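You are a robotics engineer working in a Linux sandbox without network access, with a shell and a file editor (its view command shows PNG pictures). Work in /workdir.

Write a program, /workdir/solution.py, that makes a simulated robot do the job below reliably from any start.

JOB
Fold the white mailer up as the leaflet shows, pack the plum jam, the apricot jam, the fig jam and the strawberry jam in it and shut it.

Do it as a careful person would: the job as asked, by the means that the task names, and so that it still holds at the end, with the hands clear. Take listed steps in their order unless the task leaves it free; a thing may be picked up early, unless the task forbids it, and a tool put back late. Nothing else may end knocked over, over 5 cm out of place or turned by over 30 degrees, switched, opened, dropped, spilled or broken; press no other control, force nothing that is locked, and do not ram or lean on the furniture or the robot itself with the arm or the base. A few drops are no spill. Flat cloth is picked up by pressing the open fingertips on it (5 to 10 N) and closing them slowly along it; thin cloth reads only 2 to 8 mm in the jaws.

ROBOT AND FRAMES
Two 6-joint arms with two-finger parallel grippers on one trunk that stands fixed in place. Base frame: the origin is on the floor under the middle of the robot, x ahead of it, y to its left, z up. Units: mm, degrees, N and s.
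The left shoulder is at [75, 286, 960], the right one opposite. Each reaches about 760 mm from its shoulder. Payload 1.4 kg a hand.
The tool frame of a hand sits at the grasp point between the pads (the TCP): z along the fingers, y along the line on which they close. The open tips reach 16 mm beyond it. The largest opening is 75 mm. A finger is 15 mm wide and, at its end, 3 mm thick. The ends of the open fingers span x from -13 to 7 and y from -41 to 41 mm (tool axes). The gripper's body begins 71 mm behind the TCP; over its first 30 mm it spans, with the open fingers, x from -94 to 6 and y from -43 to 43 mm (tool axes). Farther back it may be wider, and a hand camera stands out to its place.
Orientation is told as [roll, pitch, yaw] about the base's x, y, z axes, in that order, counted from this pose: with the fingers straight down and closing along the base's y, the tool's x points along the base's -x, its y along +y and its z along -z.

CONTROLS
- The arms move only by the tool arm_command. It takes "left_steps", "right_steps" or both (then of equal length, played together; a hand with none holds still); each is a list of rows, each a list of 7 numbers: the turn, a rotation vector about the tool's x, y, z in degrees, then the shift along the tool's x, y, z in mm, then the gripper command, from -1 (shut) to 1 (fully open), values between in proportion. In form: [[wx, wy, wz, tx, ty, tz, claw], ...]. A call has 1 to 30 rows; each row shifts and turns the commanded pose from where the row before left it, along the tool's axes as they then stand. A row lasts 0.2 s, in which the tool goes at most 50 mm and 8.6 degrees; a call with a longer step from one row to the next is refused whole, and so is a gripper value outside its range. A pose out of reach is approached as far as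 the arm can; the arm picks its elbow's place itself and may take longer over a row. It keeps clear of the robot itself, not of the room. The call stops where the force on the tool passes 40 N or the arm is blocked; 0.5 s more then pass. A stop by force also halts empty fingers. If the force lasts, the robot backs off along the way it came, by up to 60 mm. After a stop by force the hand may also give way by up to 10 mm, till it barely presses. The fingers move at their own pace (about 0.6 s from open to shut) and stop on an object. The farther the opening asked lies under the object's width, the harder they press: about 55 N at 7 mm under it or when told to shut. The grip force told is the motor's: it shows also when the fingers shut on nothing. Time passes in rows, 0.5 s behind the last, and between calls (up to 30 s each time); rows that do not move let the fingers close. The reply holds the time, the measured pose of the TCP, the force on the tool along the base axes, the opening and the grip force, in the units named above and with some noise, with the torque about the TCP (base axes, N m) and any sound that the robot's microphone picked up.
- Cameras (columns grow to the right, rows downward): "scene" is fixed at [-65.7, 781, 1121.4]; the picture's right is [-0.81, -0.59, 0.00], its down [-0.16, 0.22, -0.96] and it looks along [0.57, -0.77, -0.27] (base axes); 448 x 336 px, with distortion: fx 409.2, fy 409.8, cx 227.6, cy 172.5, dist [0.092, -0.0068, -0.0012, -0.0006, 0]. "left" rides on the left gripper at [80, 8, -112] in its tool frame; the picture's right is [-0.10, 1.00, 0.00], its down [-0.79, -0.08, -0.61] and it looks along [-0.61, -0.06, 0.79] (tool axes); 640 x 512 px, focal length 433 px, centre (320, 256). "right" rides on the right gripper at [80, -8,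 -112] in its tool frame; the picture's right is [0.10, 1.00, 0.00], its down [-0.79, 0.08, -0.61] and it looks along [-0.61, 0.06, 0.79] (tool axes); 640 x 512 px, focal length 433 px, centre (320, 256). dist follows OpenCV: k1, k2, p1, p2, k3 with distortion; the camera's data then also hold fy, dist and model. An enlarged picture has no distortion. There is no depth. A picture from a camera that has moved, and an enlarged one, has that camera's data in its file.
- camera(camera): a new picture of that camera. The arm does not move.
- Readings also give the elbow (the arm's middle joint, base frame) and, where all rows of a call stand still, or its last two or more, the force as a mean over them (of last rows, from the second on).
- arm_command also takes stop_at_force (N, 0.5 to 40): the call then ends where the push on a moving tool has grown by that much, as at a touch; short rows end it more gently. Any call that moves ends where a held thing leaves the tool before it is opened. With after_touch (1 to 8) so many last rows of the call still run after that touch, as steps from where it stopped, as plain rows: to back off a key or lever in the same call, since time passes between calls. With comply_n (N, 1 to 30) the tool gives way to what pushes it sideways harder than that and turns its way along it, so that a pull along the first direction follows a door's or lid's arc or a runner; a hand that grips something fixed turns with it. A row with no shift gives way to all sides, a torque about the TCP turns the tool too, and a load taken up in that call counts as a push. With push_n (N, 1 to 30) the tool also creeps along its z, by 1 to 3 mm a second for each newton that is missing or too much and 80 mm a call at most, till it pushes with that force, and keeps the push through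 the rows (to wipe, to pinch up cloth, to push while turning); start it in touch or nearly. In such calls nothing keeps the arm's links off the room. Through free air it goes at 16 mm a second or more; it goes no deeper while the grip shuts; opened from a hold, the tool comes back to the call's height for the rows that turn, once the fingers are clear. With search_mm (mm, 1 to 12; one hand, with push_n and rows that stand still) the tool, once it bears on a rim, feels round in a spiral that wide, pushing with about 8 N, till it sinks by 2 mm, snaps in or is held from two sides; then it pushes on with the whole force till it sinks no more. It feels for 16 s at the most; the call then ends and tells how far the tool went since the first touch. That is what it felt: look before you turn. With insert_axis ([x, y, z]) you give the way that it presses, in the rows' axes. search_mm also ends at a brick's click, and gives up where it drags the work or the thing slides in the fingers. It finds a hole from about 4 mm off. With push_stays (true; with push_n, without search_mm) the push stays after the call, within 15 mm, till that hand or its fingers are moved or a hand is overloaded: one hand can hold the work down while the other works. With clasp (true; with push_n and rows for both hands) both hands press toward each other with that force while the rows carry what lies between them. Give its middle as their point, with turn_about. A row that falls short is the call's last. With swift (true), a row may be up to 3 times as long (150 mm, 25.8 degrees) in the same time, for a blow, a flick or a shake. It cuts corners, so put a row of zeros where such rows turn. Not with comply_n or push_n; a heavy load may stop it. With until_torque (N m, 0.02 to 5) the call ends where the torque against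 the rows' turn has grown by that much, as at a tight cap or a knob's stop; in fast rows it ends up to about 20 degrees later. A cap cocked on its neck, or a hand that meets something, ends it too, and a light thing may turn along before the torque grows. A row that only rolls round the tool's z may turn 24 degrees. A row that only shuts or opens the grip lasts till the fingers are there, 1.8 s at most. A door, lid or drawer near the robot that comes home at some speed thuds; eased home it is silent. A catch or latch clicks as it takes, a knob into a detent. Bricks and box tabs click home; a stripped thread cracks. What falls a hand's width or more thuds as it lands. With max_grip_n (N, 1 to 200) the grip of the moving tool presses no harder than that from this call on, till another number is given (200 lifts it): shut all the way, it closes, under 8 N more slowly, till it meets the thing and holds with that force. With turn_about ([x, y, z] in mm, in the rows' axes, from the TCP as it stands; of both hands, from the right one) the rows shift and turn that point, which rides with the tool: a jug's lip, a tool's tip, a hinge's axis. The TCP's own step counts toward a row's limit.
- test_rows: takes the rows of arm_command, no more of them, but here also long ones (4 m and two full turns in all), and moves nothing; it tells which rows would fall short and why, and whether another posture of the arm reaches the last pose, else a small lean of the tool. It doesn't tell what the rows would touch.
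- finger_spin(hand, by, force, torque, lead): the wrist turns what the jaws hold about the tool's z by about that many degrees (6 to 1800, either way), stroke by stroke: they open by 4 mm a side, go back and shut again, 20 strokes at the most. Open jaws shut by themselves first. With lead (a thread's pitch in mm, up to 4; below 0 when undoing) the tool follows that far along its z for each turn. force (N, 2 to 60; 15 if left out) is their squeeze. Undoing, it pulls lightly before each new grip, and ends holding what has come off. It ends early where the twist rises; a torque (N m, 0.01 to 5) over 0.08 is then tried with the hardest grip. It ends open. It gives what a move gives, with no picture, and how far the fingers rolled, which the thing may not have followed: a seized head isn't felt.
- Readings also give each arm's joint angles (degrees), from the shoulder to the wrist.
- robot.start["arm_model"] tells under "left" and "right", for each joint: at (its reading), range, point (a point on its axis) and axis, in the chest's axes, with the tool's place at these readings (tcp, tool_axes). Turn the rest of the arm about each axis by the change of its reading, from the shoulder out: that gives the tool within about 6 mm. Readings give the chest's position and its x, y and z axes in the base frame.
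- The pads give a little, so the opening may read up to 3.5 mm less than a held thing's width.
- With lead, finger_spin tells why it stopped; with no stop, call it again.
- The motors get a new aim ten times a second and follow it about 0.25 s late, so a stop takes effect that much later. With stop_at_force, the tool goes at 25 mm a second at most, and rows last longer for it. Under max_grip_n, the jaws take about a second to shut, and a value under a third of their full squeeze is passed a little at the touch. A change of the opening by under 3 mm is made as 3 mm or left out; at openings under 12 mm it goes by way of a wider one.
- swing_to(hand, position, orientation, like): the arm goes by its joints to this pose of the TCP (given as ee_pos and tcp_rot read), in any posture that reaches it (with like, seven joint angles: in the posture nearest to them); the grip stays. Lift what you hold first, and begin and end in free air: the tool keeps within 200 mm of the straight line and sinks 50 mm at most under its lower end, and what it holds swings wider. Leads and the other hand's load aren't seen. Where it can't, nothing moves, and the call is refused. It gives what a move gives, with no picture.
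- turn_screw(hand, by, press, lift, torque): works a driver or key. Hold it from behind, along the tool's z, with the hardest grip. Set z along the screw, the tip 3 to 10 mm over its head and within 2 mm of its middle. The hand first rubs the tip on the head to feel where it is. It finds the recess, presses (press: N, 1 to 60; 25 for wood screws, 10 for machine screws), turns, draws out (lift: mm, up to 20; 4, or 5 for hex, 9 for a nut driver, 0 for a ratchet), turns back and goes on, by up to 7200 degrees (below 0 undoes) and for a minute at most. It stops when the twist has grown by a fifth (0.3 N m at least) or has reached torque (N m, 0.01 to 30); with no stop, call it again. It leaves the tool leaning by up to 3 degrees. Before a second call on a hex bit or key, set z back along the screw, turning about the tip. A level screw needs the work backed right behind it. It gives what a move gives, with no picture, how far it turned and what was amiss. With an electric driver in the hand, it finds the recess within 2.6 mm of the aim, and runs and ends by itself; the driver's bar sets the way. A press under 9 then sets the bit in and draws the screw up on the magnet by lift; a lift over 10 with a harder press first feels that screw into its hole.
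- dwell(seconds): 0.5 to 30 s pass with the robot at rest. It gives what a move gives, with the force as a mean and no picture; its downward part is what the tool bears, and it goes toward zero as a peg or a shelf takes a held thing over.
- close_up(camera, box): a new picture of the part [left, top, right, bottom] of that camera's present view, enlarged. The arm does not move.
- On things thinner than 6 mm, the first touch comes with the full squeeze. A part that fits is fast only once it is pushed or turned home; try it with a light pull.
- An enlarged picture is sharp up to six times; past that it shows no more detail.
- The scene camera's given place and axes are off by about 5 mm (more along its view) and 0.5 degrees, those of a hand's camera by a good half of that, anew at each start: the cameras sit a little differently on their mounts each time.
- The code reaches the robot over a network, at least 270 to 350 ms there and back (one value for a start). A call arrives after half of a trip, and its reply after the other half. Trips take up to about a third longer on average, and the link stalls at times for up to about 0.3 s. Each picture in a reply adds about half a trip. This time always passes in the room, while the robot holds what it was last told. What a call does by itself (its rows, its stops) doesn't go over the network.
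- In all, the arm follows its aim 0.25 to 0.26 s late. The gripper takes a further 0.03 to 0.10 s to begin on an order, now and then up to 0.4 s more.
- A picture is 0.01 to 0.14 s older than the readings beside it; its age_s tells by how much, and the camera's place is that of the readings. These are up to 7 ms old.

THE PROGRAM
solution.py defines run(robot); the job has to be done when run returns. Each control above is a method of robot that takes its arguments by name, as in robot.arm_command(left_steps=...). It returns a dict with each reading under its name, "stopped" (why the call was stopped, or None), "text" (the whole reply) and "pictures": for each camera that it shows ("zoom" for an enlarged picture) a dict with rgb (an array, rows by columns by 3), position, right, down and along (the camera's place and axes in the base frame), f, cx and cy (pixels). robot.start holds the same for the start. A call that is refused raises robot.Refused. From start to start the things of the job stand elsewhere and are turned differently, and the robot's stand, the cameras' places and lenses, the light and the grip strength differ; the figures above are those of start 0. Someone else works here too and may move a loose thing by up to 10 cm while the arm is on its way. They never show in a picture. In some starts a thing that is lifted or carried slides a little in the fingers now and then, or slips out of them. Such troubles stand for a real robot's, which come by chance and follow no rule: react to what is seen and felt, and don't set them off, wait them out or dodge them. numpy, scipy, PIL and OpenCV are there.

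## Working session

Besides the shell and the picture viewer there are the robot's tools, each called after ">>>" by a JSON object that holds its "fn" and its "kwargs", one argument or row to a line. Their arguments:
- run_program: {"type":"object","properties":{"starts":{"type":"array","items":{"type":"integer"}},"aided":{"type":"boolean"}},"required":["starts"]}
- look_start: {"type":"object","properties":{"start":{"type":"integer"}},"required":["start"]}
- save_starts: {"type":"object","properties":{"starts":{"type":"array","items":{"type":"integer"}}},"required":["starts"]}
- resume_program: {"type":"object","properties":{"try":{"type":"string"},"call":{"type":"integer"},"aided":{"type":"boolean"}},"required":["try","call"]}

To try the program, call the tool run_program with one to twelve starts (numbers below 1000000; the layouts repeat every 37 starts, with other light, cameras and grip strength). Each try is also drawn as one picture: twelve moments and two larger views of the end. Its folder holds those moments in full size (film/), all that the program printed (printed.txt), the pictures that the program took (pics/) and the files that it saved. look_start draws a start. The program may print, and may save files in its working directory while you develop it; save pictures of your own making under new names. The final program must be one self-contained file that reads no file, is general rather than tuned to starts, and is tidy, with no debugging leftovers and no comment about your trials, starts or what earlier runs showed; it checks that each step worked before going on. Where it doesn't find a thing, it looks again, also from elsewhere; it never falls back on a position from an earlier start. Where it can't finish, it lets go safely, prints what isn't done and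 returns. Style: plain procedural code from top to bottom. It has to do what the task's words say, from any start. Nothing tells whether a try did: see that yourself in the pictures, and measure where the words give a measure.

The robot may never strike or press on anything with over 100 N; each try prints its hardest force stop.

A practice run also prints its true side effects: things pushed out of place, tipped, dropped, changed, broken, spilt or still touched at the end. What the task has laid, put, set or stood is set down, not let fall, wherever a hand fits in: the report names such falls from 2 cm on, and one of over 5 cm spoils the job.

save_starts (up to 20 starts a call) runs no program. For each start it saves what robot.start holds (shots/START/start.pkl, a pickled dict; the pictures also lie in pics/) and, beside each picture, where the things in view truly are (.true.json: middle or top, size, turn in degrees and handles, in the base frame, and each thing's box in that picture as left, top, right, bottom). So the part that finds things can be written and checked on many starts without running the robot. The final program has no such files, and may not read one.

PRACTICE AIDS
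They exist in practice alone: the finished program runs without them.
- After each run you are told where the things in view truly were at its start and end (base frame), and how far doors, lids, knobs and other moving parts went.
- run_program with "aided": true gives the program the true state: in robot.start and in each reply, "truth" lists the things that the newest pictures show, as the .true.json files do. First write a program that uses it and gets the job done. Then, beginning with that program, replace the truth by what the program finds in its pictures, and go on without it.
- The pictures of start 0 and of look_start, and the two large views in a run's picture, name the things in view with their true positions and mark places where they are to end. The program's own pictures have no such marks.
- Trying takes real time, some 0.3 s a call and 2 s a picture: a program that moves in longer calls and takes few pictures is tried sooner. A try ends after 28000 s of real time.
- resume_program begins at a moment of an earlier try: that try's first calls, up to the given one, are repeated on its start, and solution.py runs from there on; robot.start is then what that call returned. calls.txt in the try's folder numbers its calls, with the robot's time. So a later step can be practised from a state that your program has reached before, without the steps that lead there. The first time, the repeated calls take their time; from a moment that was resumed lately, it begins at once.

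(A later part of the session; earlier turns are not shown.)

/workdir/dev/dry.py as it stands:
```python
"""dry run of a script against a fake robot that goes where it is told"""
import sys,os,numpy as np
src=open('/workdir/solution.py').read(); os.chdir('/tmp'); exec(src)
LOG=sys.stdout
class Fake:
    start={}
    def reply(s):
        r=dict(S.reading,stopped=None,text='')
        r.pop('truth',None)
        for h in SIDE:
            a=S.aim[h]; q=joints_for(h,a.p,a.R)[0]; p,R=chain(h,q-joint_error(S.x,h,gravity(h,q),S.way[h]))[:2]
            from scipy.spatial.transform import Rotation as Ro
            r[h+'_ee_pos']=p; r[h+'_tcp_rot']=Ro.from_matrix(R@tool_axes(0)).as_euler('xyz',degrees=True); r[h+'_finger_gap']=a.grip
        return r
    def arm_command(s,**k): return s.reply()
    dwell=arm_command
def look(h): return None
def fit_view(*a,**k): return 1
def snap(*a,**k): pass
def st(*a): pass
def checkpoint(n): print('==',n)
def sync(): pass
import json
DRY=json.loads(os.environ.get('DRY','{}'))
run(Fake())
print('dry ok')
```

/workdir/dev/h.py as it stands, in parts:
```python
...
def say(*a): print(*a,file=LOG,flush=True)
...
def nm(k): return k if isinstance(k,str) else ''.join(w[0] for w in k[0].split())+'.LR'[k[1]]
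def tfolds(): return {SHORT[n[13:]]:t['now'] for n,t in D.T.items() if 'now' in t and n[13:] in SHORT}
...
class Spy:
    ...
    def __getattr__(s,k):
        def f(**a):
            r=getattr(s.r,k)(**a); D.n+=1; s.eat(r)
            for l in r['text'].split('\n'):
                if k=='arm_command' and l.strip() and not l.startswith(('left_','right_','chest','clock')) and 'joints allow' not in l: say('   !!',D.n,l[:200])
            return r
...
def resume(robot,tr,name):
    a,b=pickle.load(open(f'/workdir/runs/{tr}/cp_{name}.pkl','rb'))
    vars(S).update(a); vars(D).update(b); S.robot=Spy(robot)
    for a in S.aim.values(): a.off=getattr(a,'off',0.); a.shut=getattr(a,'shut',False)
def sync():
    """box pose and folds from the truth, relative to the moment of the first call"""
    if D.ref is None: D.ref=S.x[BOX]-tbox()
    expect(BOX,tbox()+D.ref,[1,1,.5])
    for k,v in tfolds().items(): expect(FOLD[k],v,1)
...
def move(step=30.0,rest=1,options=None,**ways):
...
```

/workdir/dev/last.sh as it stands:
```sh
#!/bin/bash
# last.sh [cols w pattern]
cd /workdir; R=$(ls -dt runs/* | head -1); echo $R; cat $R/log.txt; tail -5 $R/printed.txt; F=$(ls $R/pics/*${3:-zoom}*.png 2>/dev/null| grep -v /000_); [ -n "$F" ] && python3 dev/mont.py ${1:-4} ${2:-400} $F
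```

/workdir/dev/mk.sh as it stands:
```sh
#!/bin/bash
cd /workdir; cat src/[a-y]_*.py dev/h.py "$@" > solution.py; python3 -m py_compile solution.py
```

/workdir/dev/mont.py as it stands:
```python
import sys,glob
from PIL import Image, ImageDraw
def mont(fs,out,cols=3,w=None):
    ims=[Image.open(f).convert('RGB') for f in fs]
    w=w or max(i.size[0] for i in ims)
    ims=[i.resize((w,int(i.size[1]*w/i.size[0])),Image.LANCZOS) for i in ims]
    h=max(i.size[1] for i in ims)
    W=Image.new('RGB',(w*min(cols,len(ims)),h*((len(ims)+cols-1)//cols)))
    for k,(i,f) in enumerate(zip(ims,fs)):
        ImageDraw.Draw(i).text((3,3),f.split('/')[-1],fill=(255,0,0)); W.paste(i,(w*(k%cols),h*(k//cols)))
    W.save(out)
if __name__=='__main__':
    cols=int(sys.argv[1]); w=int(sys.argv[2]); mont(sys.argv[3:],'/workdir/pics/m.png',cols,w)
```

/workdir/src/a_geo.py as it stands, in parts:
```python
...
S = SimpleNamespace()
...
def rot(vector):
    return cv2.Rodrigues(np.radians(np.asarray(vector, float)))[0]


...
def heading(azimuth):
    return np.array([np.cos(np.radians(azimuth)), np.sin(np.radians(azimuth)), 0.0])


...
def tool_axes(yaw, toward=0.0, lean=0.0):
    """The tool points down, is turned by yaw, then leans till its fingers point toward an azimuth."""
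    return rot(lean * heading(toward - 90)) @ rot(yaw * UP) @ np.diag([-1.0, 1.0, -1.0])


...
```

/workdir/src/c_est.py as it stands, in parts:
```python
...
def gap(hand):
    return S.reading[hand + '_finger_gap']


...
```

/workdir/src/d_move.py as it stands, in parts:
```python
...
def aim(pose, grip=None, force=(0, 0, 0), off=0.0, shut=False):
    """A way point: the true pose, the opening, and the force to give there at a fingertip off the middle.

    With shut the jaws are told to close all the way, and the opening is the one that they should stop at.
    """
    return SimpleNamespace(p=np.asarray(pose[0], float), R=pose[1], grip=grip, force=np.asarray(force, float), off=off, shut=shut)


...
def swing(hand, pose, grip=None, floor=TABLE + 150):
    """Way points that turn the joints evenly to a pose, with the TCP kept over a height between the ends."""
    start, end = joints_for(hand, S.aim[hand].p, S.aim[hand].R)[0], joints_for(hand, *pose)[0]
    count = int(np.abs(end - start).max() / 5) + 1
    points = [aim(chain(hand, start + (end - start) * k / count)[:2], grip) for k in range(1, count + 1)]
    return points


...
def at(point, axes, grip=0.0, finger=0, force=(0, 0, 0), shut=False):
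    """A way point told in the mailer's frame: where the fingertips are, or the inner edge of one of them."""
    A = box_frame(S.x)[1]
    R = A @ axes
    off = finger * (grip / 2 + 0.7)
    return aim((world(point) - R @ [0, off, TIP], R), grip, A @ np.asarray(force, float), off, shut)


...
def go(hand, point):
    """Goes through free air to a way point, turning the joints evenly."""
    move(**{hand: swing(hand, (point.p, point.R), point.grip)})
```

```bash
cd /workdir; rm -f runs/0*/pics/046_zoom.png; dev/last.sh 2 700 | head -70
```

```text
runs/030_start35
44 down l [  0.4 182.8  -1.9] e [ 0.4  1.1 -3.3] F [2.7 1.1 8.3] g 74.8 0 wL=29 B[388. 147.   3.]
45 close l [  0.4 182.4  -1.7] e [ 0.4  0.7 -3.1] F [3.4 0.8 8.5] g 70.3 8 wL=29 B[388. 146.   3.]
46 shut l [  0.1 182.4  -2.1] e [ 0.1  0.7 -3.5] F [ 1.   1.1 10. ] g 70.3 7 wL=29 B[388. 146.   3.]
47 tilt l [  5.8 151.2   4.1] e [  5.8 -13.8 -28.4] F [-1.3  0.2  1.1] g 0.0 31 iL=2 wL=29 B[390. 139.   3.]
   near 48 {'l body-floor': 4}
48 off l [ -1.1 184.4  82.3] e [-1.1  1.  -0.4] F [ 0.7 -0.2 -0.8] g 74.5 0 iL=2 wL=29 B[389. 139.   4.]
50 down l [  -4.  -178.9    2.8] e [-4.   2.8  1.4] F [-3.9  4.6 21.3] g 74.2 0 iL=2? wL=29? B[389. 139.   4.]
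51 close l [  -3.4 -181.7    2.9] e [-3.4 -0.   1.5] F [-2.4  2.3 19.6] g 67.8 0 iL=2? wL=29? B[389. 139.   4.]
52 shut l [  -4.4 -185.3   -0.2] e [-4.4 -3.7 -1.6] F [-3.   0.7 22.8] g 49.6 5 iL=2? wL=29? B[389. 139.   4.]
53 tilt l [  -9.6 -161.     4.8] e [ -9.6  12.8 -22.2] F [ 1.7 -2.7  7.7] g 0.0 0 iL=2? wL=29? B[386. 143.   3.]
54 off l [   0.1 -195.2   85.2] e [ 0.1 -1.4  2.5] F [-1.7  2.5 -0.4] g 75.0 0 iL=2? wL=29? B[389. 146.   3.]
57 hold r [-56.9 -12.2 -10.3] e [ -6.9  -7.2 -13.1] F [ 0.2 -0.8 25.9] g 70.0 0 iL=2? wL=29 B[389. 147.   3.]
59 grip l [183.2 100.4  18.3] e [ 1.2  1.6 -0.4] F [-1.5  0.1 -1.5] g 2.2 50 iL=2? wL=38 B[389. 147.   3.]
60 (60, 48, -5, 0) l [117.7  99.1 110.7] e [ 2.2  2.6 -4.3] F [ 5.7 -0.3 -2.2] g 2.2 49 back=54 iL=2? wL=46 lid=-6 B[389. 148.   3.]
61 (120, 50, -7, -9) l [ 50.1  97.3 117.1] e [-0.3  0.8  1.3] F [ 0.6  6.9 10.6] g 2.2 50 back=110 iL=2? wL=45 lid=-55 B[389. 148.   3.]
62 (165, 50, -1, -18) l [22.5 97.5 84.1] e [1.5 1.  6.5] F [-3.8 10.1 24. ] g 2.2 50 back=149 beL=-33 iL=2 wL=44 lid=-99 B[389. 148.   3.]
63 held l [22.5 97.5 84.1] e [1.5 1.  6.5] F [-3.8 10.1 24. ] g 2.2 50 back=159 beL=-71 iL=2 wL=45 lid=-111 B[389. 148.   3.]
65 off l [101.  132.5 138.5] e [ 0.8  1.2 -2.2] F [ 0.6 -0.  -2.2] g 40.0 0 back=82 beR=-36 beL=-39 iL=2? wL=30 lid=-59? B[389. 148.   3.]
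== checkpoint back call 67
69 down l [-89.3  35.3  -0.9] e [-3.6  0.3 -2.3] F [-0.5 -0.7 11.1] g 74.8 0 back=82 beR=-36? beL=-39? iL=2 wL=30? lid=-59? B[387. 142.   3.]
70 close l [-88.4  35.5  -1. ] e [-2.7  0.5 -2.4] F [-0.4 -2.2 11. ] g 68.3 8 back=81 beR=-36? beL=-39? iL=2 wL=30? lid=-59? B[387. 142.   3.]
71 shut l [-88.7  35.6  -1.5] e [-3.   0.6 -2.9] F [-2.7 -0.8 15.8] g 68.3 7 back=81 beR=-36? beL=-39? iL=2 wL=30? lid=-59? B[387. 142.   3.]
72 tilt l [-70.1  33.   10.3] e [  8.9  -2.  -13.9] F [-4.2  2.   5. ] g 31.4 0 back=81 beR=-36? beL=-39 iL=2 wL=30? lid=-59? B[388. 141.   3.]
73 off l [-90.6  35.4  82.7] e [-2.1  0.4  0. ] F [ 1.4 -0.7 -0.3] g 75.0 0 back=81 beR=-36 beL=-39? iL=2? wL=30? lid=-59? B[394. 141.   2.]
76 hold r [ 15.8 -60.7  -8.5] e [-10.2  -5.7 -11.3] F [-0.  -2.9 24.5] g 26.0 0 back=81 beR=-36 beL=-39? iL=2? wL=30? lid=-61 wR=8 B[394. 141.   2.]
77 under l [-121.6   44.6    0.5] e [-8.   2.6 -3.3] F [-4.4 -0.3 -0.3] g 0.0 38 back=81 beR=-36 beL=-39? iL=2? wL=30? lid=-61 wR=8 B[394. 141.   2.]
78 45 l [-78.3  37.4  46. ] e [16.9 -4.6 11.6] F [ 0.4 -0.3 -0.8] g 0.0 37 back=81 beR=-36 beL=-39? iL=2? wL=30? lid=-61? wR=8 B[394. 142.   2.]
79 120 l [-28.1  43.3  51.3] e [7.3 1.3 4.9] F [-1.2 -0.1  0.5] g 0.0 37 back=81 beR=-36 beL=-39? iL=2? wL=30? lid=-61? wR=8 B[394. 142.   2.]
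80 160 l [-22.4  49.9  14.7] e [-10.8   7.9  -7. ] F [-0.8 -1.   1.7] g 0.0 37 back=81 beR=-36 beL=-36 iL=2? wL=30? lid=-61? wR=8? B[394. 142.   2.]
82 off back=81 beR=-36 beL=-36? iL=2? wL=30? lid=-61? wR=8 B[394. 142.   2.]
== checkpoint front call 83
86 hold r [ -8.2 -30.7  -6.5] e [-8.2 -5.7 -9.3] F [-2.8 -4.6 26.1] g 49.8 0 back=81 beR=-36 beL=-36? iL=2 wL=30? lid=-61? wR=8? B[394. 142.   2.]
   near 87 {'l cam-table': -6}
   !! 87 stops so far: 1, the hardest at 43 N
   !! 87 stopped in row 8 (left hand): the force on the tool passed its limit at 43 N (the readings are from after the stop); the commanded pose is now the measured one
87 behind l [-99.6 150.6   2.1] e [-0.  0. -0.] F [1.7 1.3 5. ] g 0.0 37 back=81 beR=-36 beL=-36? iL=2 wL=30? lid=-61? wR=8? B[394. 142.   2.]
   !! 88 stops so far: 2, the hardest at 43 N
   !! 88 stopped in row 3 (left hand): the force on the tool passed its limit at 40 N (the readings are from after the stop); the commanded pose is now the measured one
88 75.2 l [-99.1 145.5   2.2] e [ 0. -0.  0.] F [-0.2 -1.   1.1] g 0.0 0 back=81 beR=-36 beL=-36? iL=2 wL=30? lid=-61? wR=8? B[394. 142.   2.]
   !! 89 stops so far: 2, the hardest at 43 N
89 150 l [-97.3  54.4  28.7] e [-4.  -1.5  0.9] F [-0.7  0.7  0.9] g 0.0 0 back=81 beR=-36 beL=-36? iL=2? wL=30? lid=-61 wR=8? B[394. 142.   2.]
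   !! 90 stops so far: 2, the hardest at 43 N
90 off back=81 beR=-36 beL=-36? iL=2? wL=30? lid=-61 wR=8 B[394. 142.   2.]
   !! 91 stops so far: 2, the hardest at 43 N
   !! 92 stops so far: 2, the hardest at 43 N
92 behind l [106.2 109.1  29.5] e [ 3.3  2.3 -0.8] F [1.9 0.6 0.4] g 0.0 0 back=80 beR=-36 beL=-30 iL=2? wL=-23 lid=-94 wR=8? B[381. 129.   0.]
   !! 93 stops so far: 2, the hardest at 43 N
93 68.8 l [ 28.3 107.3  39.3] e [-3.   1.3 -2.9] F [ 2.3  1.8 -0.5] g 0.0 0 back=79 beR=-32 beL=23 iL=3 wL=-4 lid=-70 wR=8? B[373. 122.   5.]
   !! 94 stops so far: 2, the hardest at 43 N
94 150 l [46.  70.7 38.1] e [ 8.2 14.8 -3.1] F [-2.1  9.2  5.4] g 0.0 0 back=79 beR=-34 beL=84 iL=3 wL=-4 lid=-70 wR=8? B[375. 121.   4.]
   !! 95 stops so far: 2, the hardest at 43 N
95 off back=80 beR=-32 beL=44 iL=3? wL=-4 lid=-69 wR=8? B[373. 121.   5.]
   !! 96 stops so far: 2, the hardest at 43 N
   !! 98 stops so far: 2, the hardest at 43 N
   !! 99 stops so far: 2, the hardest at 43 N
   !! 100 stops so far: 2, the hardest at 43 N
100 hold l [-8.3 27.2  0.8] e [-8.3  2.2 -2. ] F [-1.8  4.8 25.9] g 49.3 0 back=80 beR=-32? beL=44 iL=3? wL=-4? lid=-69? wR=8? B[373. 121.   5.]
   near 101 {'r cam-table': -6}
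   !! 101 stops so far: 2, the hardest at 43 N
101 behind r [-61.5 -87.9   3.7] e [32.2 38.3 21.2] F [ 0.2 -0.2  3. ] g 0.0 38 back=80 beR=-32? beL=44 iL=3? wL=-4? lid=-69? wR=8? B[373. 121.   5.]
   !! 102 stops so far: 2, the hardest at 43 N
102 75.0 r [-73.1 -74.5  56.2] e [20.  27.8 19.8] F [ 0.1 -0.5 -1.1] g 0.0 38 back=80 beR=-32? beL=44 iL=3? wL=-4? lid=-69? wR=8? B[373. 121.   5.]
   !! 103 stops so far: 2, the hardest at 43 N
103 150 r [-77.3 -32.2  51.8] e [15.8 23.7 24. ] F [-1.9 -0.7 -0.6] g 0.0 38 back=80 beR=-32? beL=44 iL=3? wL=-4? lid=-69 wR=8? B[373. 121.   5.]
   !! 104 stops so far: 2, the hardest at 43 N
104 off back=80 beR=-32? beL=44 iL=3 wL=-4 lid=-69 wR=8? B[373. 121.   5.]
   !! 105 stops so far: 2, the hardest at 43 N
   !! 106 stops so far: 2, the hardest at 43 N
106 behind r [118.6 -79.3  62.4] e [17.  30.6 32.6] F [3.7 1.  0.4] g 0.0 38 back=79 beR=-32 beL=44 iL=3? wL=-4? lid=-82 wR=5 B[373. 121.   5.]
```

View /workdir/pics/m.png

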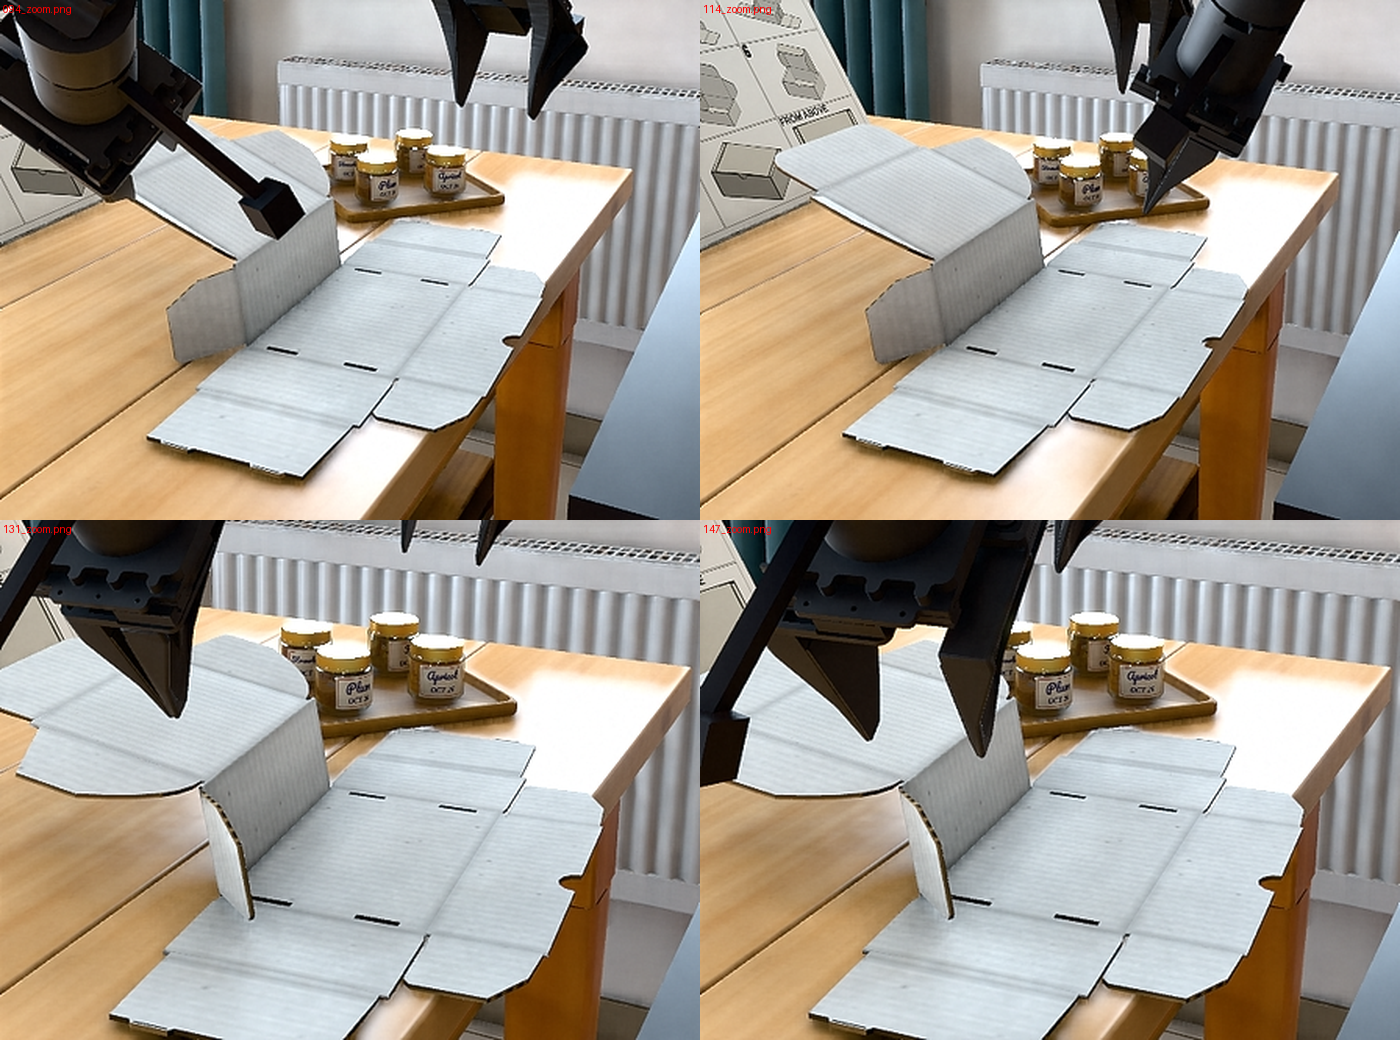

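```bash
cd /workdir; sed -i "s/and 'joints allow' not in l:/and 'joints allow' not in l and 'stops so far' not in l:/" dev/h.py; cat > dev/e9.py <<'E'
def trial(hand,crease,out,R,yaw,slant,press,share,bias,squeeze,name):
    w=heading(out); outer=1 if heading(yaw+90)@w>0 else -1
    base=rot(slant*heading(-90))@tool_axes(yaw)
    ax=lambda a: rot(a*heading(out-90))@base
    mid=np.array([*crease,1.4])+w*(R/2-2.5)
    def pt(z,g,f=0,sh=0,shut=False):
        a=at(mid+[0,0,z],ax(bias),g,0,[0,0,-f],shut); a.off=-outer*sh*g/2; return a
    if np.linalg.norm(S.aim[hand].p-pt(20,75).p)>40: go(hand,pt(70,75))
    move(12,**{hand:[pt(15,75),pt(-2,75),pt(0,75,press,share),pt(0,75,press,share),pt(0,R+3,press,share)]}); g0=gap(hand)
    move(12,4,dict(max_grip_n=squeeze),**{hand:[pt(0,R+3,press,(share+1)/2,True)]}); g1=gap(hand); F=S.reading[hand+'_contact_force'][2]
    P=mid-w*g1/2+[0,0,1.4]
    move(10,**{hand:[at(P,ax(bias+a),g1,-outer,[0,0,-press],True) for a in (0,.7,1.5,2.5,4,6,9,13)]})
    T=tfolds(); ang=T.get(name,0)+(T.get(('top',name[1]),0) if name[0]=='inner' else 0)
    say(nm(name),press,share,bias,squeeze,'gaps',g0,g1,gap(hand),'Fz',F,'grip',S.reading[hand+'_finger_force'],'angle',round(ang),'OK' if ang>7 else '')
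    move(10,1,dict(max_grip_n=200),**{hand:[at(P+[0,0,3],ax(10),75,-outer),pt(20,75)]}); sync()
def run(robot):
    resume(robot,'014_start35','cal'); sync()
    move(right=swing('right',(np.array([290,-300,1000]),tool_axes(0)),75))
    for press,share,bias,sq in [(14,0,-2,9),(22,0,-2,9),(22,.5,-2,9),(22,.5,-2,12),(22,.5,-4,12),(22,.5,0,12),(22,.2,-2,12),(28,.5,-2,14)]:
        trial('left',(0,151.3),90,64.7,0,0,press,share,bias,sq,('inner',1))
    for press,share,bias,sq in [(14,0,-2,9),(22,.5,-2,9),(22,.5,-2,12),(22,.5,-4,12),(22,.5,0,12)]:
        trial('left',(-57.5,35),180,62.5,-90,0,press,share,bias,sq,'front')
    for press,share,bias,sq in [(14,0,-2,9),(22,.5,-2,9),(22,.5,-2,12),(22,.5,-4,12),(22,.2,-4,12),(22,.2,-6,12)]:
        trial('left',(0,-151.3),-90,64.7,0,27,press,share,bias,sq,('inner',-1))
E
dev/mk.sh dev/s.py dev/e9.py; python3 dev/dry.py | tail -1
```

```text
dry ok
```

>>> {"fn": "resume_program", "kwargs": {
  "try": "014_start35",
  "call": 34,
  "aided": true
}}

```text
start 35: the program ran to its end; ended at 336 s after 81 calls; force stops 0; side effects: none; picture: runs/031_start35/film.png
truly, at the start (base frame, mm): white mailer middle [388.0, 149.0, 771.0], turned -86.0 degrees; plum jam middle [497.0, -108.0, 799.0], turned -120.0 degrees; white mailer inside top [392.0, 149.0, 773.0], turned -86.0 degrees; apricot jam middle [443.0, -167.0, 799.0], turned -144.0 degrees; fig jam middle [502.0, -221.0, 799.0], turned -120.0 degrees; strawberry jam middle [556.0, -162.0, 799.0], turned -144.0 degrees; white mailer front wall middle [300.0, 142.0, 771.0], turned to 0.0 degrees (shut 90.0, open 0.0); white mailer right front ear middle [309.0, 32.0, 771.0], turned to -0.0 degrees (shut 90.0, open 0.0); white mailer right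 inner wall middle [402.0, -40.0, 771.0], turned to 0.0 degrees (shut 90.0, open 0.0); white mailer right wall top middle [400.0, -6.0, 771.0], turned to 0.0 degrees (shut 90.0, open 0.0); white mailer right outer wall middle [397.0, 29.0, 771.0], turned to -0.0 degrees (shut 90.0, open 0.0); jam tray middle [499.0, -164.0, 776.0], turned -132.0 degrees; white mailer left front ear middle [293.0, 252.0, 771.0], turned to -0.0 degrees (shut 90.0, open 0.0); white mailer left outer wall middle [379.0, 268.0, 771.0], turned to -0.0 degrees (shut 90.0, open 0.0); white mailer back wall middle [477.0, 155.0, 771.0], turned to -0.0 degrees (shut 90.0, open 0.0); white mailer right back ear middle [484.0, 45.0, 771.0], turned to 0.0 degrees (shut 90.0, open 0.0)
truly, at the end (base frame, mm): white mailer middle [391.0, 153.0, 772.0], turned -85.0 degrees; plum jam middle [497.0, -108.0, 799.0], turned -120.0 degrees; white mailer inside top [395.0, 154.0, 773.0], turned -85.0 degrees; apricot jam middle [443.0, -167.0, 799.0], turned -144.0 degrees; fig jam middle [502.0, -221.0, 799.0], turned -120.0 degrees; strawberry jam middle [556.0, -162.0, 799.0], turned -144.0 degrees; white mailer right inner wall middle [406.0, -35.0, 772.0], turned to 0.4 degrees (shut 90.0, open 0.0); white mailer right wall top middle [403.0, -1.0, 772.0], turned to -0.4 degrees (shut 90.0, open 0.0); white mailer right outer wall middle [401.0, 34.0, 772.0], turned to 0.0 degrees (shut 90.0, open 0.0); white mailer right front ear middle [312.0, 36.0, 772.0], turned to 0.0 degrees (shut 90.0, open 0.0); white mailer right back ear middle [487.0, 51.0, 772.0], turned to 0.0 degrees (shut 90.0, open 0.0); jam tray middle [499.0, -164.0, 776.0], turned -132.0 degrees; white mailer front wall middle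 [302.0, 146.0, 772.0], turned to 0.2 degrees (shut 90.0, open 0.0); white mailer right lid wing middle [575.0, 68.0, 772.0], turned to 0.0 degrees (shut 90.0, open 0.0); white mailer back wall middle [479.0, 161.0, 771.0], turned to -0.0 degrees (shut 90.0, open 0.0); white mailer lid middle [566.0, 168.0, 772.0], turned to 0.0 degrees (shut 90.0, open 0.0)
truly, parts that move: white mailer front wall turns from 90 (shut) to 0 (open) degrees: 0 at the start, 0 to 14.6 on the way, 0.2 at the end; white mailer right front ear turns from 90 (shut) to 0 (open) degrees: -0 at the start, -0 to -0 on the way, 0 at the end; white mailer right inner wall turns from 90 (shut) to 0 (open) degrees: 0 at the start, 0 to 12.4 on the way, 0.4 at the end; white mailer right wall top turns from 90 (shut) to 0 (open) degrees: 0 at the start, -1 to 0.5 on the way, -0.4 at the end; white mailer right outer wall turns from 90 (shut) to 0 (open) degrees: -0 at the start, -0.1 to 0.1 on the way, 0 at the end; white mailer left front ear turns from 90 (shut) to 0 (open) degrees: -0 at the start, -0 to 0.1 on the way, 0.1 at the end; white mailer left outer wall turns from 90 (shut) to 0 (open) degrees: -0 at the start, -0.2 to 0.2 on the way, 0.1 at the end; white mailer back wall turns from 90 (shut) to 0 (open) degrees: -0 at the start, -0 to -0 on the way, -0 at the end
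```

```bash
cd /workdir; rm -f runs/0*/pics/046_zoom.png; dev/last.sh 2 700 | head -70
```

```text
runs/031_start35
iL 14 0 -2 9 gaps 70.0 70.0 63.6 Fz 13.8 grip 6.3 angle 14 OK
iL 22 0 -2 9 gaps 70.3 69.4 68.9 Fz 20.7 grip 4.9 angle 15 OK
iL 22 0.5 -2 9 gaps 71.1 71.1 70.3 Fz 21.0 grip 7.4 angle 16 OK
iL 22 0.5 -2 12 gaps 71.1 70.8 70.3 Fz 23.5 grip 11.4 angle 15 OK
iL 22 0.5 -4 12 gaps 67.8 61.9 61.3 Fz 22.1 grip 8.0 angle 13 OK
iL 22 0.5 0 12 gaps 69.2 57.7 19.6 Fz 25.6 grip 0.5 angle 0 
iL 22 0.2 -2 12 gaps 67.2 60.5 25.5 Fz 24.4 grip 0.1 angle 0 
iL 28 0.5 -2 14 gaps 67.8 60.2 36.1 Fz 28.4 grip 0.1 angle 0 
front 14 0 -2 9 gaps 66.9 66.9 62.2 Fz 15.4 grip 7.4 angle 12 OK
front 22 0.5 -2 9 gaps 67.2 67.2 66.9 Fz 22.2 grip 5.7 angle 14 OK
front 22 0.5 -2 12 gaps 67.2 67.2 66.4 Fz 22.8 grip 12.6 angle 15 OK
front 22 0.5 -4 12 gaps 68.0 68.0 67.5 Fz 18.5 grip 11.2 angle 10 OK
front 22 0.5 0 12 gaps 68.0 68.0 42.8 Fz 21.9 grip 0.1 angle 0 
iR 14 0 -2 9 gaps 67.5 47.6 6.7 Fz 24.4 grip 0.1 angle 0 
iR 22 0.5 -2 9 gaps 66.9 57.7 31.1 Fz 28.4 grip 0.0 angle 0 
iR 22 0.5 -2 12 gaps 66.6 52.1 16.5 Fz 27.2 grip 0.1 angle 0 
iR 22 0.5 -4 12 gaps 66.6 59.9 59.4 Fz 26.8 grip 7.6 angle 13 OK
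iR 22 0.2 -4 12 gaps 66.9 40.6 0.0 Fz 27.0 grip 38.3 angle 0 
iR 22 0.2 -6 12 gaps 66.9 49.6 31.9 Fz 28.0 grip 0.1 angle 0 
```

```bash
cd /workdir; ls; ls src dev; wc -l src/* dev/*.py; cat dev/mk.sh dev/last.sh
```

```text
__pycache__
dev
pics
runs
shots
solution.py
src
start0
summ.py
dev:
base.py
cal1.py
cal2.py
cal3.py
card.py
dry.py
e1.py
e2.py
e3.py
e4.py
e5.py
e6.py
e7.py
e8.py
e9.py
h.py
kin.py
kinfit.py
last.sh
lay.py
mk.sh
mont.py
off.py
rect.py
s.py
vis0.py
x.py

src:
a_geo.py
b_card.py
c_est.py
d_move.py
e_find.py
  101 src/a_geo.py
   89 src/b_card.py
  285 src/c_est.py
  126 src/d_move.py
   38 src/e_find.py
   67 dev/base.py
   18 dev/cal1.py
   62 dev/cal2.py
   74 dev/cal3.py
   58 dev/card.py
   26 dev/dry.py
   16 dev/e1.py
   23 dev/e2.py
   12 dev/e3.py
   25 dev/e4.py
   10 dev/e5.py
   20 dev/e6.py
    7 dev/e7.py
    7 dev/e8.py
   24 dev/e9.py
  135 dev/h.py
   38 dev/kin.py
   16 dev/kinfit.py
   19 dev/lay.py
   13 dev/mont.py
    8 dev/off.py
   14 dev/rect.py
   63 dev/s.py
   40 dev/vis0.py
   41 dev/x.py
 1475 total
#!/bin/bash
cd /workdir; cat src/[a-y]_*.py dev/h.py "$@" > solution.py; python3 -m py_compile solution.py
#!/bin/bash
# last.sh [cols w pattern]
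cd /workdir; R=$(ls -dt runs/* | head -1); echo $R; cat $R/log.txt; tail -5 $R/printed.txt; F=$(ls $R/pics/*${3:-zoom}*.png 2>/dev/null| grep -v /000_); [ -n "$F" ] && python3 dev/mont.py ${1:-4} ${2:-400} $F
```

```bash
cd /workdir; cat src/a_geo.py src/b_card.py
```

```text
"""Folds a roll-end mailer from its flat blank, packs four jars of jam in it and shuts it.

Units are mm, degrees and N. A pose is a pair (TCP position, tool axes).
"""
from types import SimpleNamespace

import cv2
import numpy as np

TABLE = 770.0
SIDE = {'left': 1.0, 'right': -1.0}
UP = np.array([0.0, 0.0, 1.0])
S = SimpleNamespace()


class Unfinished(Exception):
    """A step of the job could not be done."""


# ---------------------------------------------------------------- geometry

def rot(vector):
    return cv2.Rodrigues(np.radians(np.asarray(vector, float)))[0]


def rot_vector(R):
    return np.degrees(cv2.Rodrigues(R)[0][:, 0])


def heading(azimuth):
    return np.array([np.cos(np.radians(azimuth)), np.sin(np.radians(azimuth)), 0.0])


def wrapped(angle):
    return (angle + 180.0) % 360.0 - 180.0


def tool_axes(yaw, toward=0.0, lean=0.0):
    """The tool points down, is turned by yaw, then leans till its fingers point toward an azimuth."""
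    return rot(lean * heading(toward - 90)) @ rot(yaw * UP) @ np.diag([-1.0, 1.0, -1.0])


# ---------------------------------------------------------------- the arms

JOINT_LOW = np.array([-148.0, -88, 2, -88, 2, -118])
JOINT_HIGH = np.array([173.0, 118, 175, 88, 178, 118])
JOINT_STIFFNESS = np.array([250.0, 280, 180, 17, 17, 8])    # N m / rad
TIP = 16.0


def joints_for(hand, p, R):
    """The joint angles of a pose, and the reach that is to spare there."""
    s = SIDE[hand]
    z = R[:, 2]
    wrist = p - 166.3 * z - 44.0 * R[:, 0] - [60, 300 * s, 960]
    azimuth = np.arctan2(wrist[1], wrist[0])
    out = heading(np.degrees(azimuth))
    pitch = np.arctan2(-z[2], z @ out)
    swing = np.arcsin(np.clip(z @ np.cross(UP, out), -1, 1))
    back = -(out * np.sin(pitch) + UP * np.cos(pitch))
    roll = np.arctan2(np.cross(back, R[:, 0]) @ z, back @ R[:, 0])
    r, h = wrist @ out - 20 - 74 * np.cos(pitch), wrist[2] + 74 * np.sin(pitch)
    upper, fore = 264.0, 252.24
    d = np.clip(np.hypot(r, h), 30, upper + fore - 1e-6)
    shoulder = np.arctan2(r, h) - np.arccos((upper ** 2 + d ** 2 - fore ** 2) / (2 * upper * d))
    elbow = np.pi - np.arccos((upper ** 2 + fore ** 2 - d ** 2) / (2 * upper * fore)) + np.arctan2(60, 245)
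    q = [-s * azimuth, shoulder, elbow, pitch - shoulder - elbow + np.pi / 2, np.pi / 2 + s * swing, -s * roll]
    return np.degrees(q), upper + fore - np.hypot(r, h)


def margin(hand, p, R):
    q, spare = joints_for(hand, p, R)
    return min(np.min(q - JOINT_LOW), np.min(JOINT_HIGH - q), spare)


def chain(hand, q):
    """The pose at these joint angles, with each joint's axis and a point on it."""
    s = SIDE[hand]
    offsets = ([60, 300 * s, 960], [20, 0, 0], [0, 0, 264], [245, 0, 60], [74, 0, 0], [0, 0, 0])
    own_axes = ([0, 0, -s], [0, 1, 0], [0, 1, 0], [0, 1, 0], [0, 0, s], [-s, 0, 0])
    p, A, points, axes = np.zeros(3), np.eye(3), [], []
    for offset, axis, angle in zip(offsets, np.array(own_axes, float), q - [0, 0, 90, 0, 90, 0]):
        p = p + A @ offset
        points.append(p)
        axes.append(A @ axis)
        A = A @ rot(axis * angle)
    R = A @ [[0, 0, 1], [0, 1, 0], [-1, 0, 0]]
    return p + R @ [44, 0, 166.3], R, np.array(points), np.array(axes)


def torques(points, axes, at, force):
    """The joint torques in N m that a force at a point gives."""
    return np.sum(axes * np.cross(at - points, force), axis=1) / 1000


def gravity(hand, q):
    p, R, points, axes = chain(hand, q)
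    masses = ((1.0, points[2], 1), (0.8, points[3], 2), (0.4, points[4], 3), (0.7, p + R @ [-44, 0, -100], 5))
    return sum(torques(points, axes, at, -9.81 * m * UP) * (np.arange(6) <= last) for m, at, last in masses)


# ---------------------------------------------------------------- the mailer
# Its own frame: u runs from the front wall to the lid, v to the left, z up, from the middle of the floor.

CARD = 2.8


def mirrored(points, su=1, sv=1):
    return [(su * u, sv * v) for u, v in points]


def symmetric(half):
    return half + mirrored(half[::-1], sv=-1)


def die_line():
    """For each panel its parent, a point on its crease, the way it lies from there, and its outline."""
    notch = [(-120 + 10.5 * np.cos(a), 10.5 * np.sin(a)) for a in np.radians([15, 45, 70, 90])]
    corner = [(265 + 22 * np.sin(a), 49.5 + 22 * np.cos(a)) for a in np.radians([0, 22, 45, 68, 90])]
    ear = [(59, 84.8), (59, 132), (63, 136.3), (100, 136.3), (114.3, 113), (117, 84.8)]
    wing = [(122, 76.7), (123.5, 89), (131, 102), (145, 115), (169, 128.5), (203, 128.5), (222, 76.7)]
    panels = {
        'floor': (None, (0, 0), (0, 0), symmetric([(-57.5, 88.2), (57.5, 88.2)])),
        'front': ('floor', (-57.5, 0), (-1, 0), symmetric(notch + [(-120, 84.8), (-57.5, 84.8)])),
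        'back': ('floor', (57.5, 0), (1, 0), symmetric([(57.5, 84.5), (120.5, 84.5)])),
        'lid': ('back', (120.5, 0), (1, 0), symmetric([(120.5, 76.7), (231, 76.7)])),
        'tuck': ('lid', (231, 0), (1, 0), symmetric([(231, 71.5)] + corner))}
    for s in (1, -1):
        strips = (('outer', 'floor', 88.2, 57.5, 151.3, 57.5), ('top', ('outer', s), 151.3, 53.8, 158, 53.5),
                  ('inner', ('top', s), 158, 53.5, 216, 50.5))
        for name, parent, v0, u0, v1, u1 in strips:
            panels[name, s] = (parent, (0, v0 * s), (0, s), mirrored([(-u0, v0), (-u1, v1), (u1, v1), (u0, v0)], sv=s))
        panels['front ear', s] = ('front', (0, 84.8 * s), (0, s), mirrored(ear, -1, s))
        panels['back ear', s] = ('back', (0, 84.8 * s), (0, s), mirrored(ear, 1, s))
        panels['wing', s] = ('lid', (0, 76.7 * s), (0, s), mirrored(wing, 1, s))
    return panels


PANELS = die_line()
CREASES = list(PANELS)[1:]
SLOTS = [mirrored([(18, 79.5), (18, 83.5), (41, 83.5), (41, 79.5)], su, sv) for su in (1, -1) for sv in (1, -1)]


def panel_frames(folds):
    """For each panel (R, t), which take (u, v, height over the card's mid-plane) into the mailer's frame."""
    frames = {'floor': (np.eye(3), CARD / 2 * UP)}
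    for name in CREASES:
        parent, at, way, _ = PANELS[name]
        R, t = frames[parent]
        Q, at = rot(np.array([way[1], -way[0], 0.0]) * folds.get(name, 0.0)), np.array([*at, 0.0])
        frames[name] = (R @ Q, t + R @ (at - Q @ at))
    return frames


def within(outline, point):
    return cv2.pointPolygonTest(np.float32(outline), (float(point[0]), float(point[1])), False) >= 0


def edge_samples(step=5.0):
    """Rows of (panel number, u, v, outward normal, whether it is a cut edge) along every panel's outline."""
    rows = []
    for k, (name, (_, _, _, outline)) in enumerate(PANELS.items()):
        for ring in [outline] + (SLOTS if name == 'floor' else []):
            corners = np.array(ring, float)
            for a, b in zip(corners, np.roll(corners, -1, axis=0)):
                length = np.linalg.norm(b - a)
                if length < step:
                    continue
                normal = np.array([b[1] - a[1], a[0] - b[0]]) / length
                if within(ring, (a + b) / 2 + 0.3 * normal) == (ring is outline):
                    normal = -normal
                for share in (np.arange(length // step) + 0.5) / (length // step):
                    point = a + (b - a) * share
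                    joined = ring is outline and any(within(p[3], point + 0.4 * normal) for p in PANELS.values())
                    rows.append([k, *point, *normal, not joined])
    return np.array(rows)


def panel_raster():
    """The panel number at each half millimetre of the blank, from u = -130 and v = -230; 255 is air."""
    raster = np.full((920, 860), 255, np.uint8)
    for k, outline in [*enumerate(p[3] for p in PANELS.values()), *((255, slot) for slot in SLOTS)]:
        cv2.fillPoly(raster, [np.int32(np.round((np.array(outline) + [130, 230]) * 2))], k)
    return raster


EDGES = edge_samples()
RASTER = panel_raster()
```

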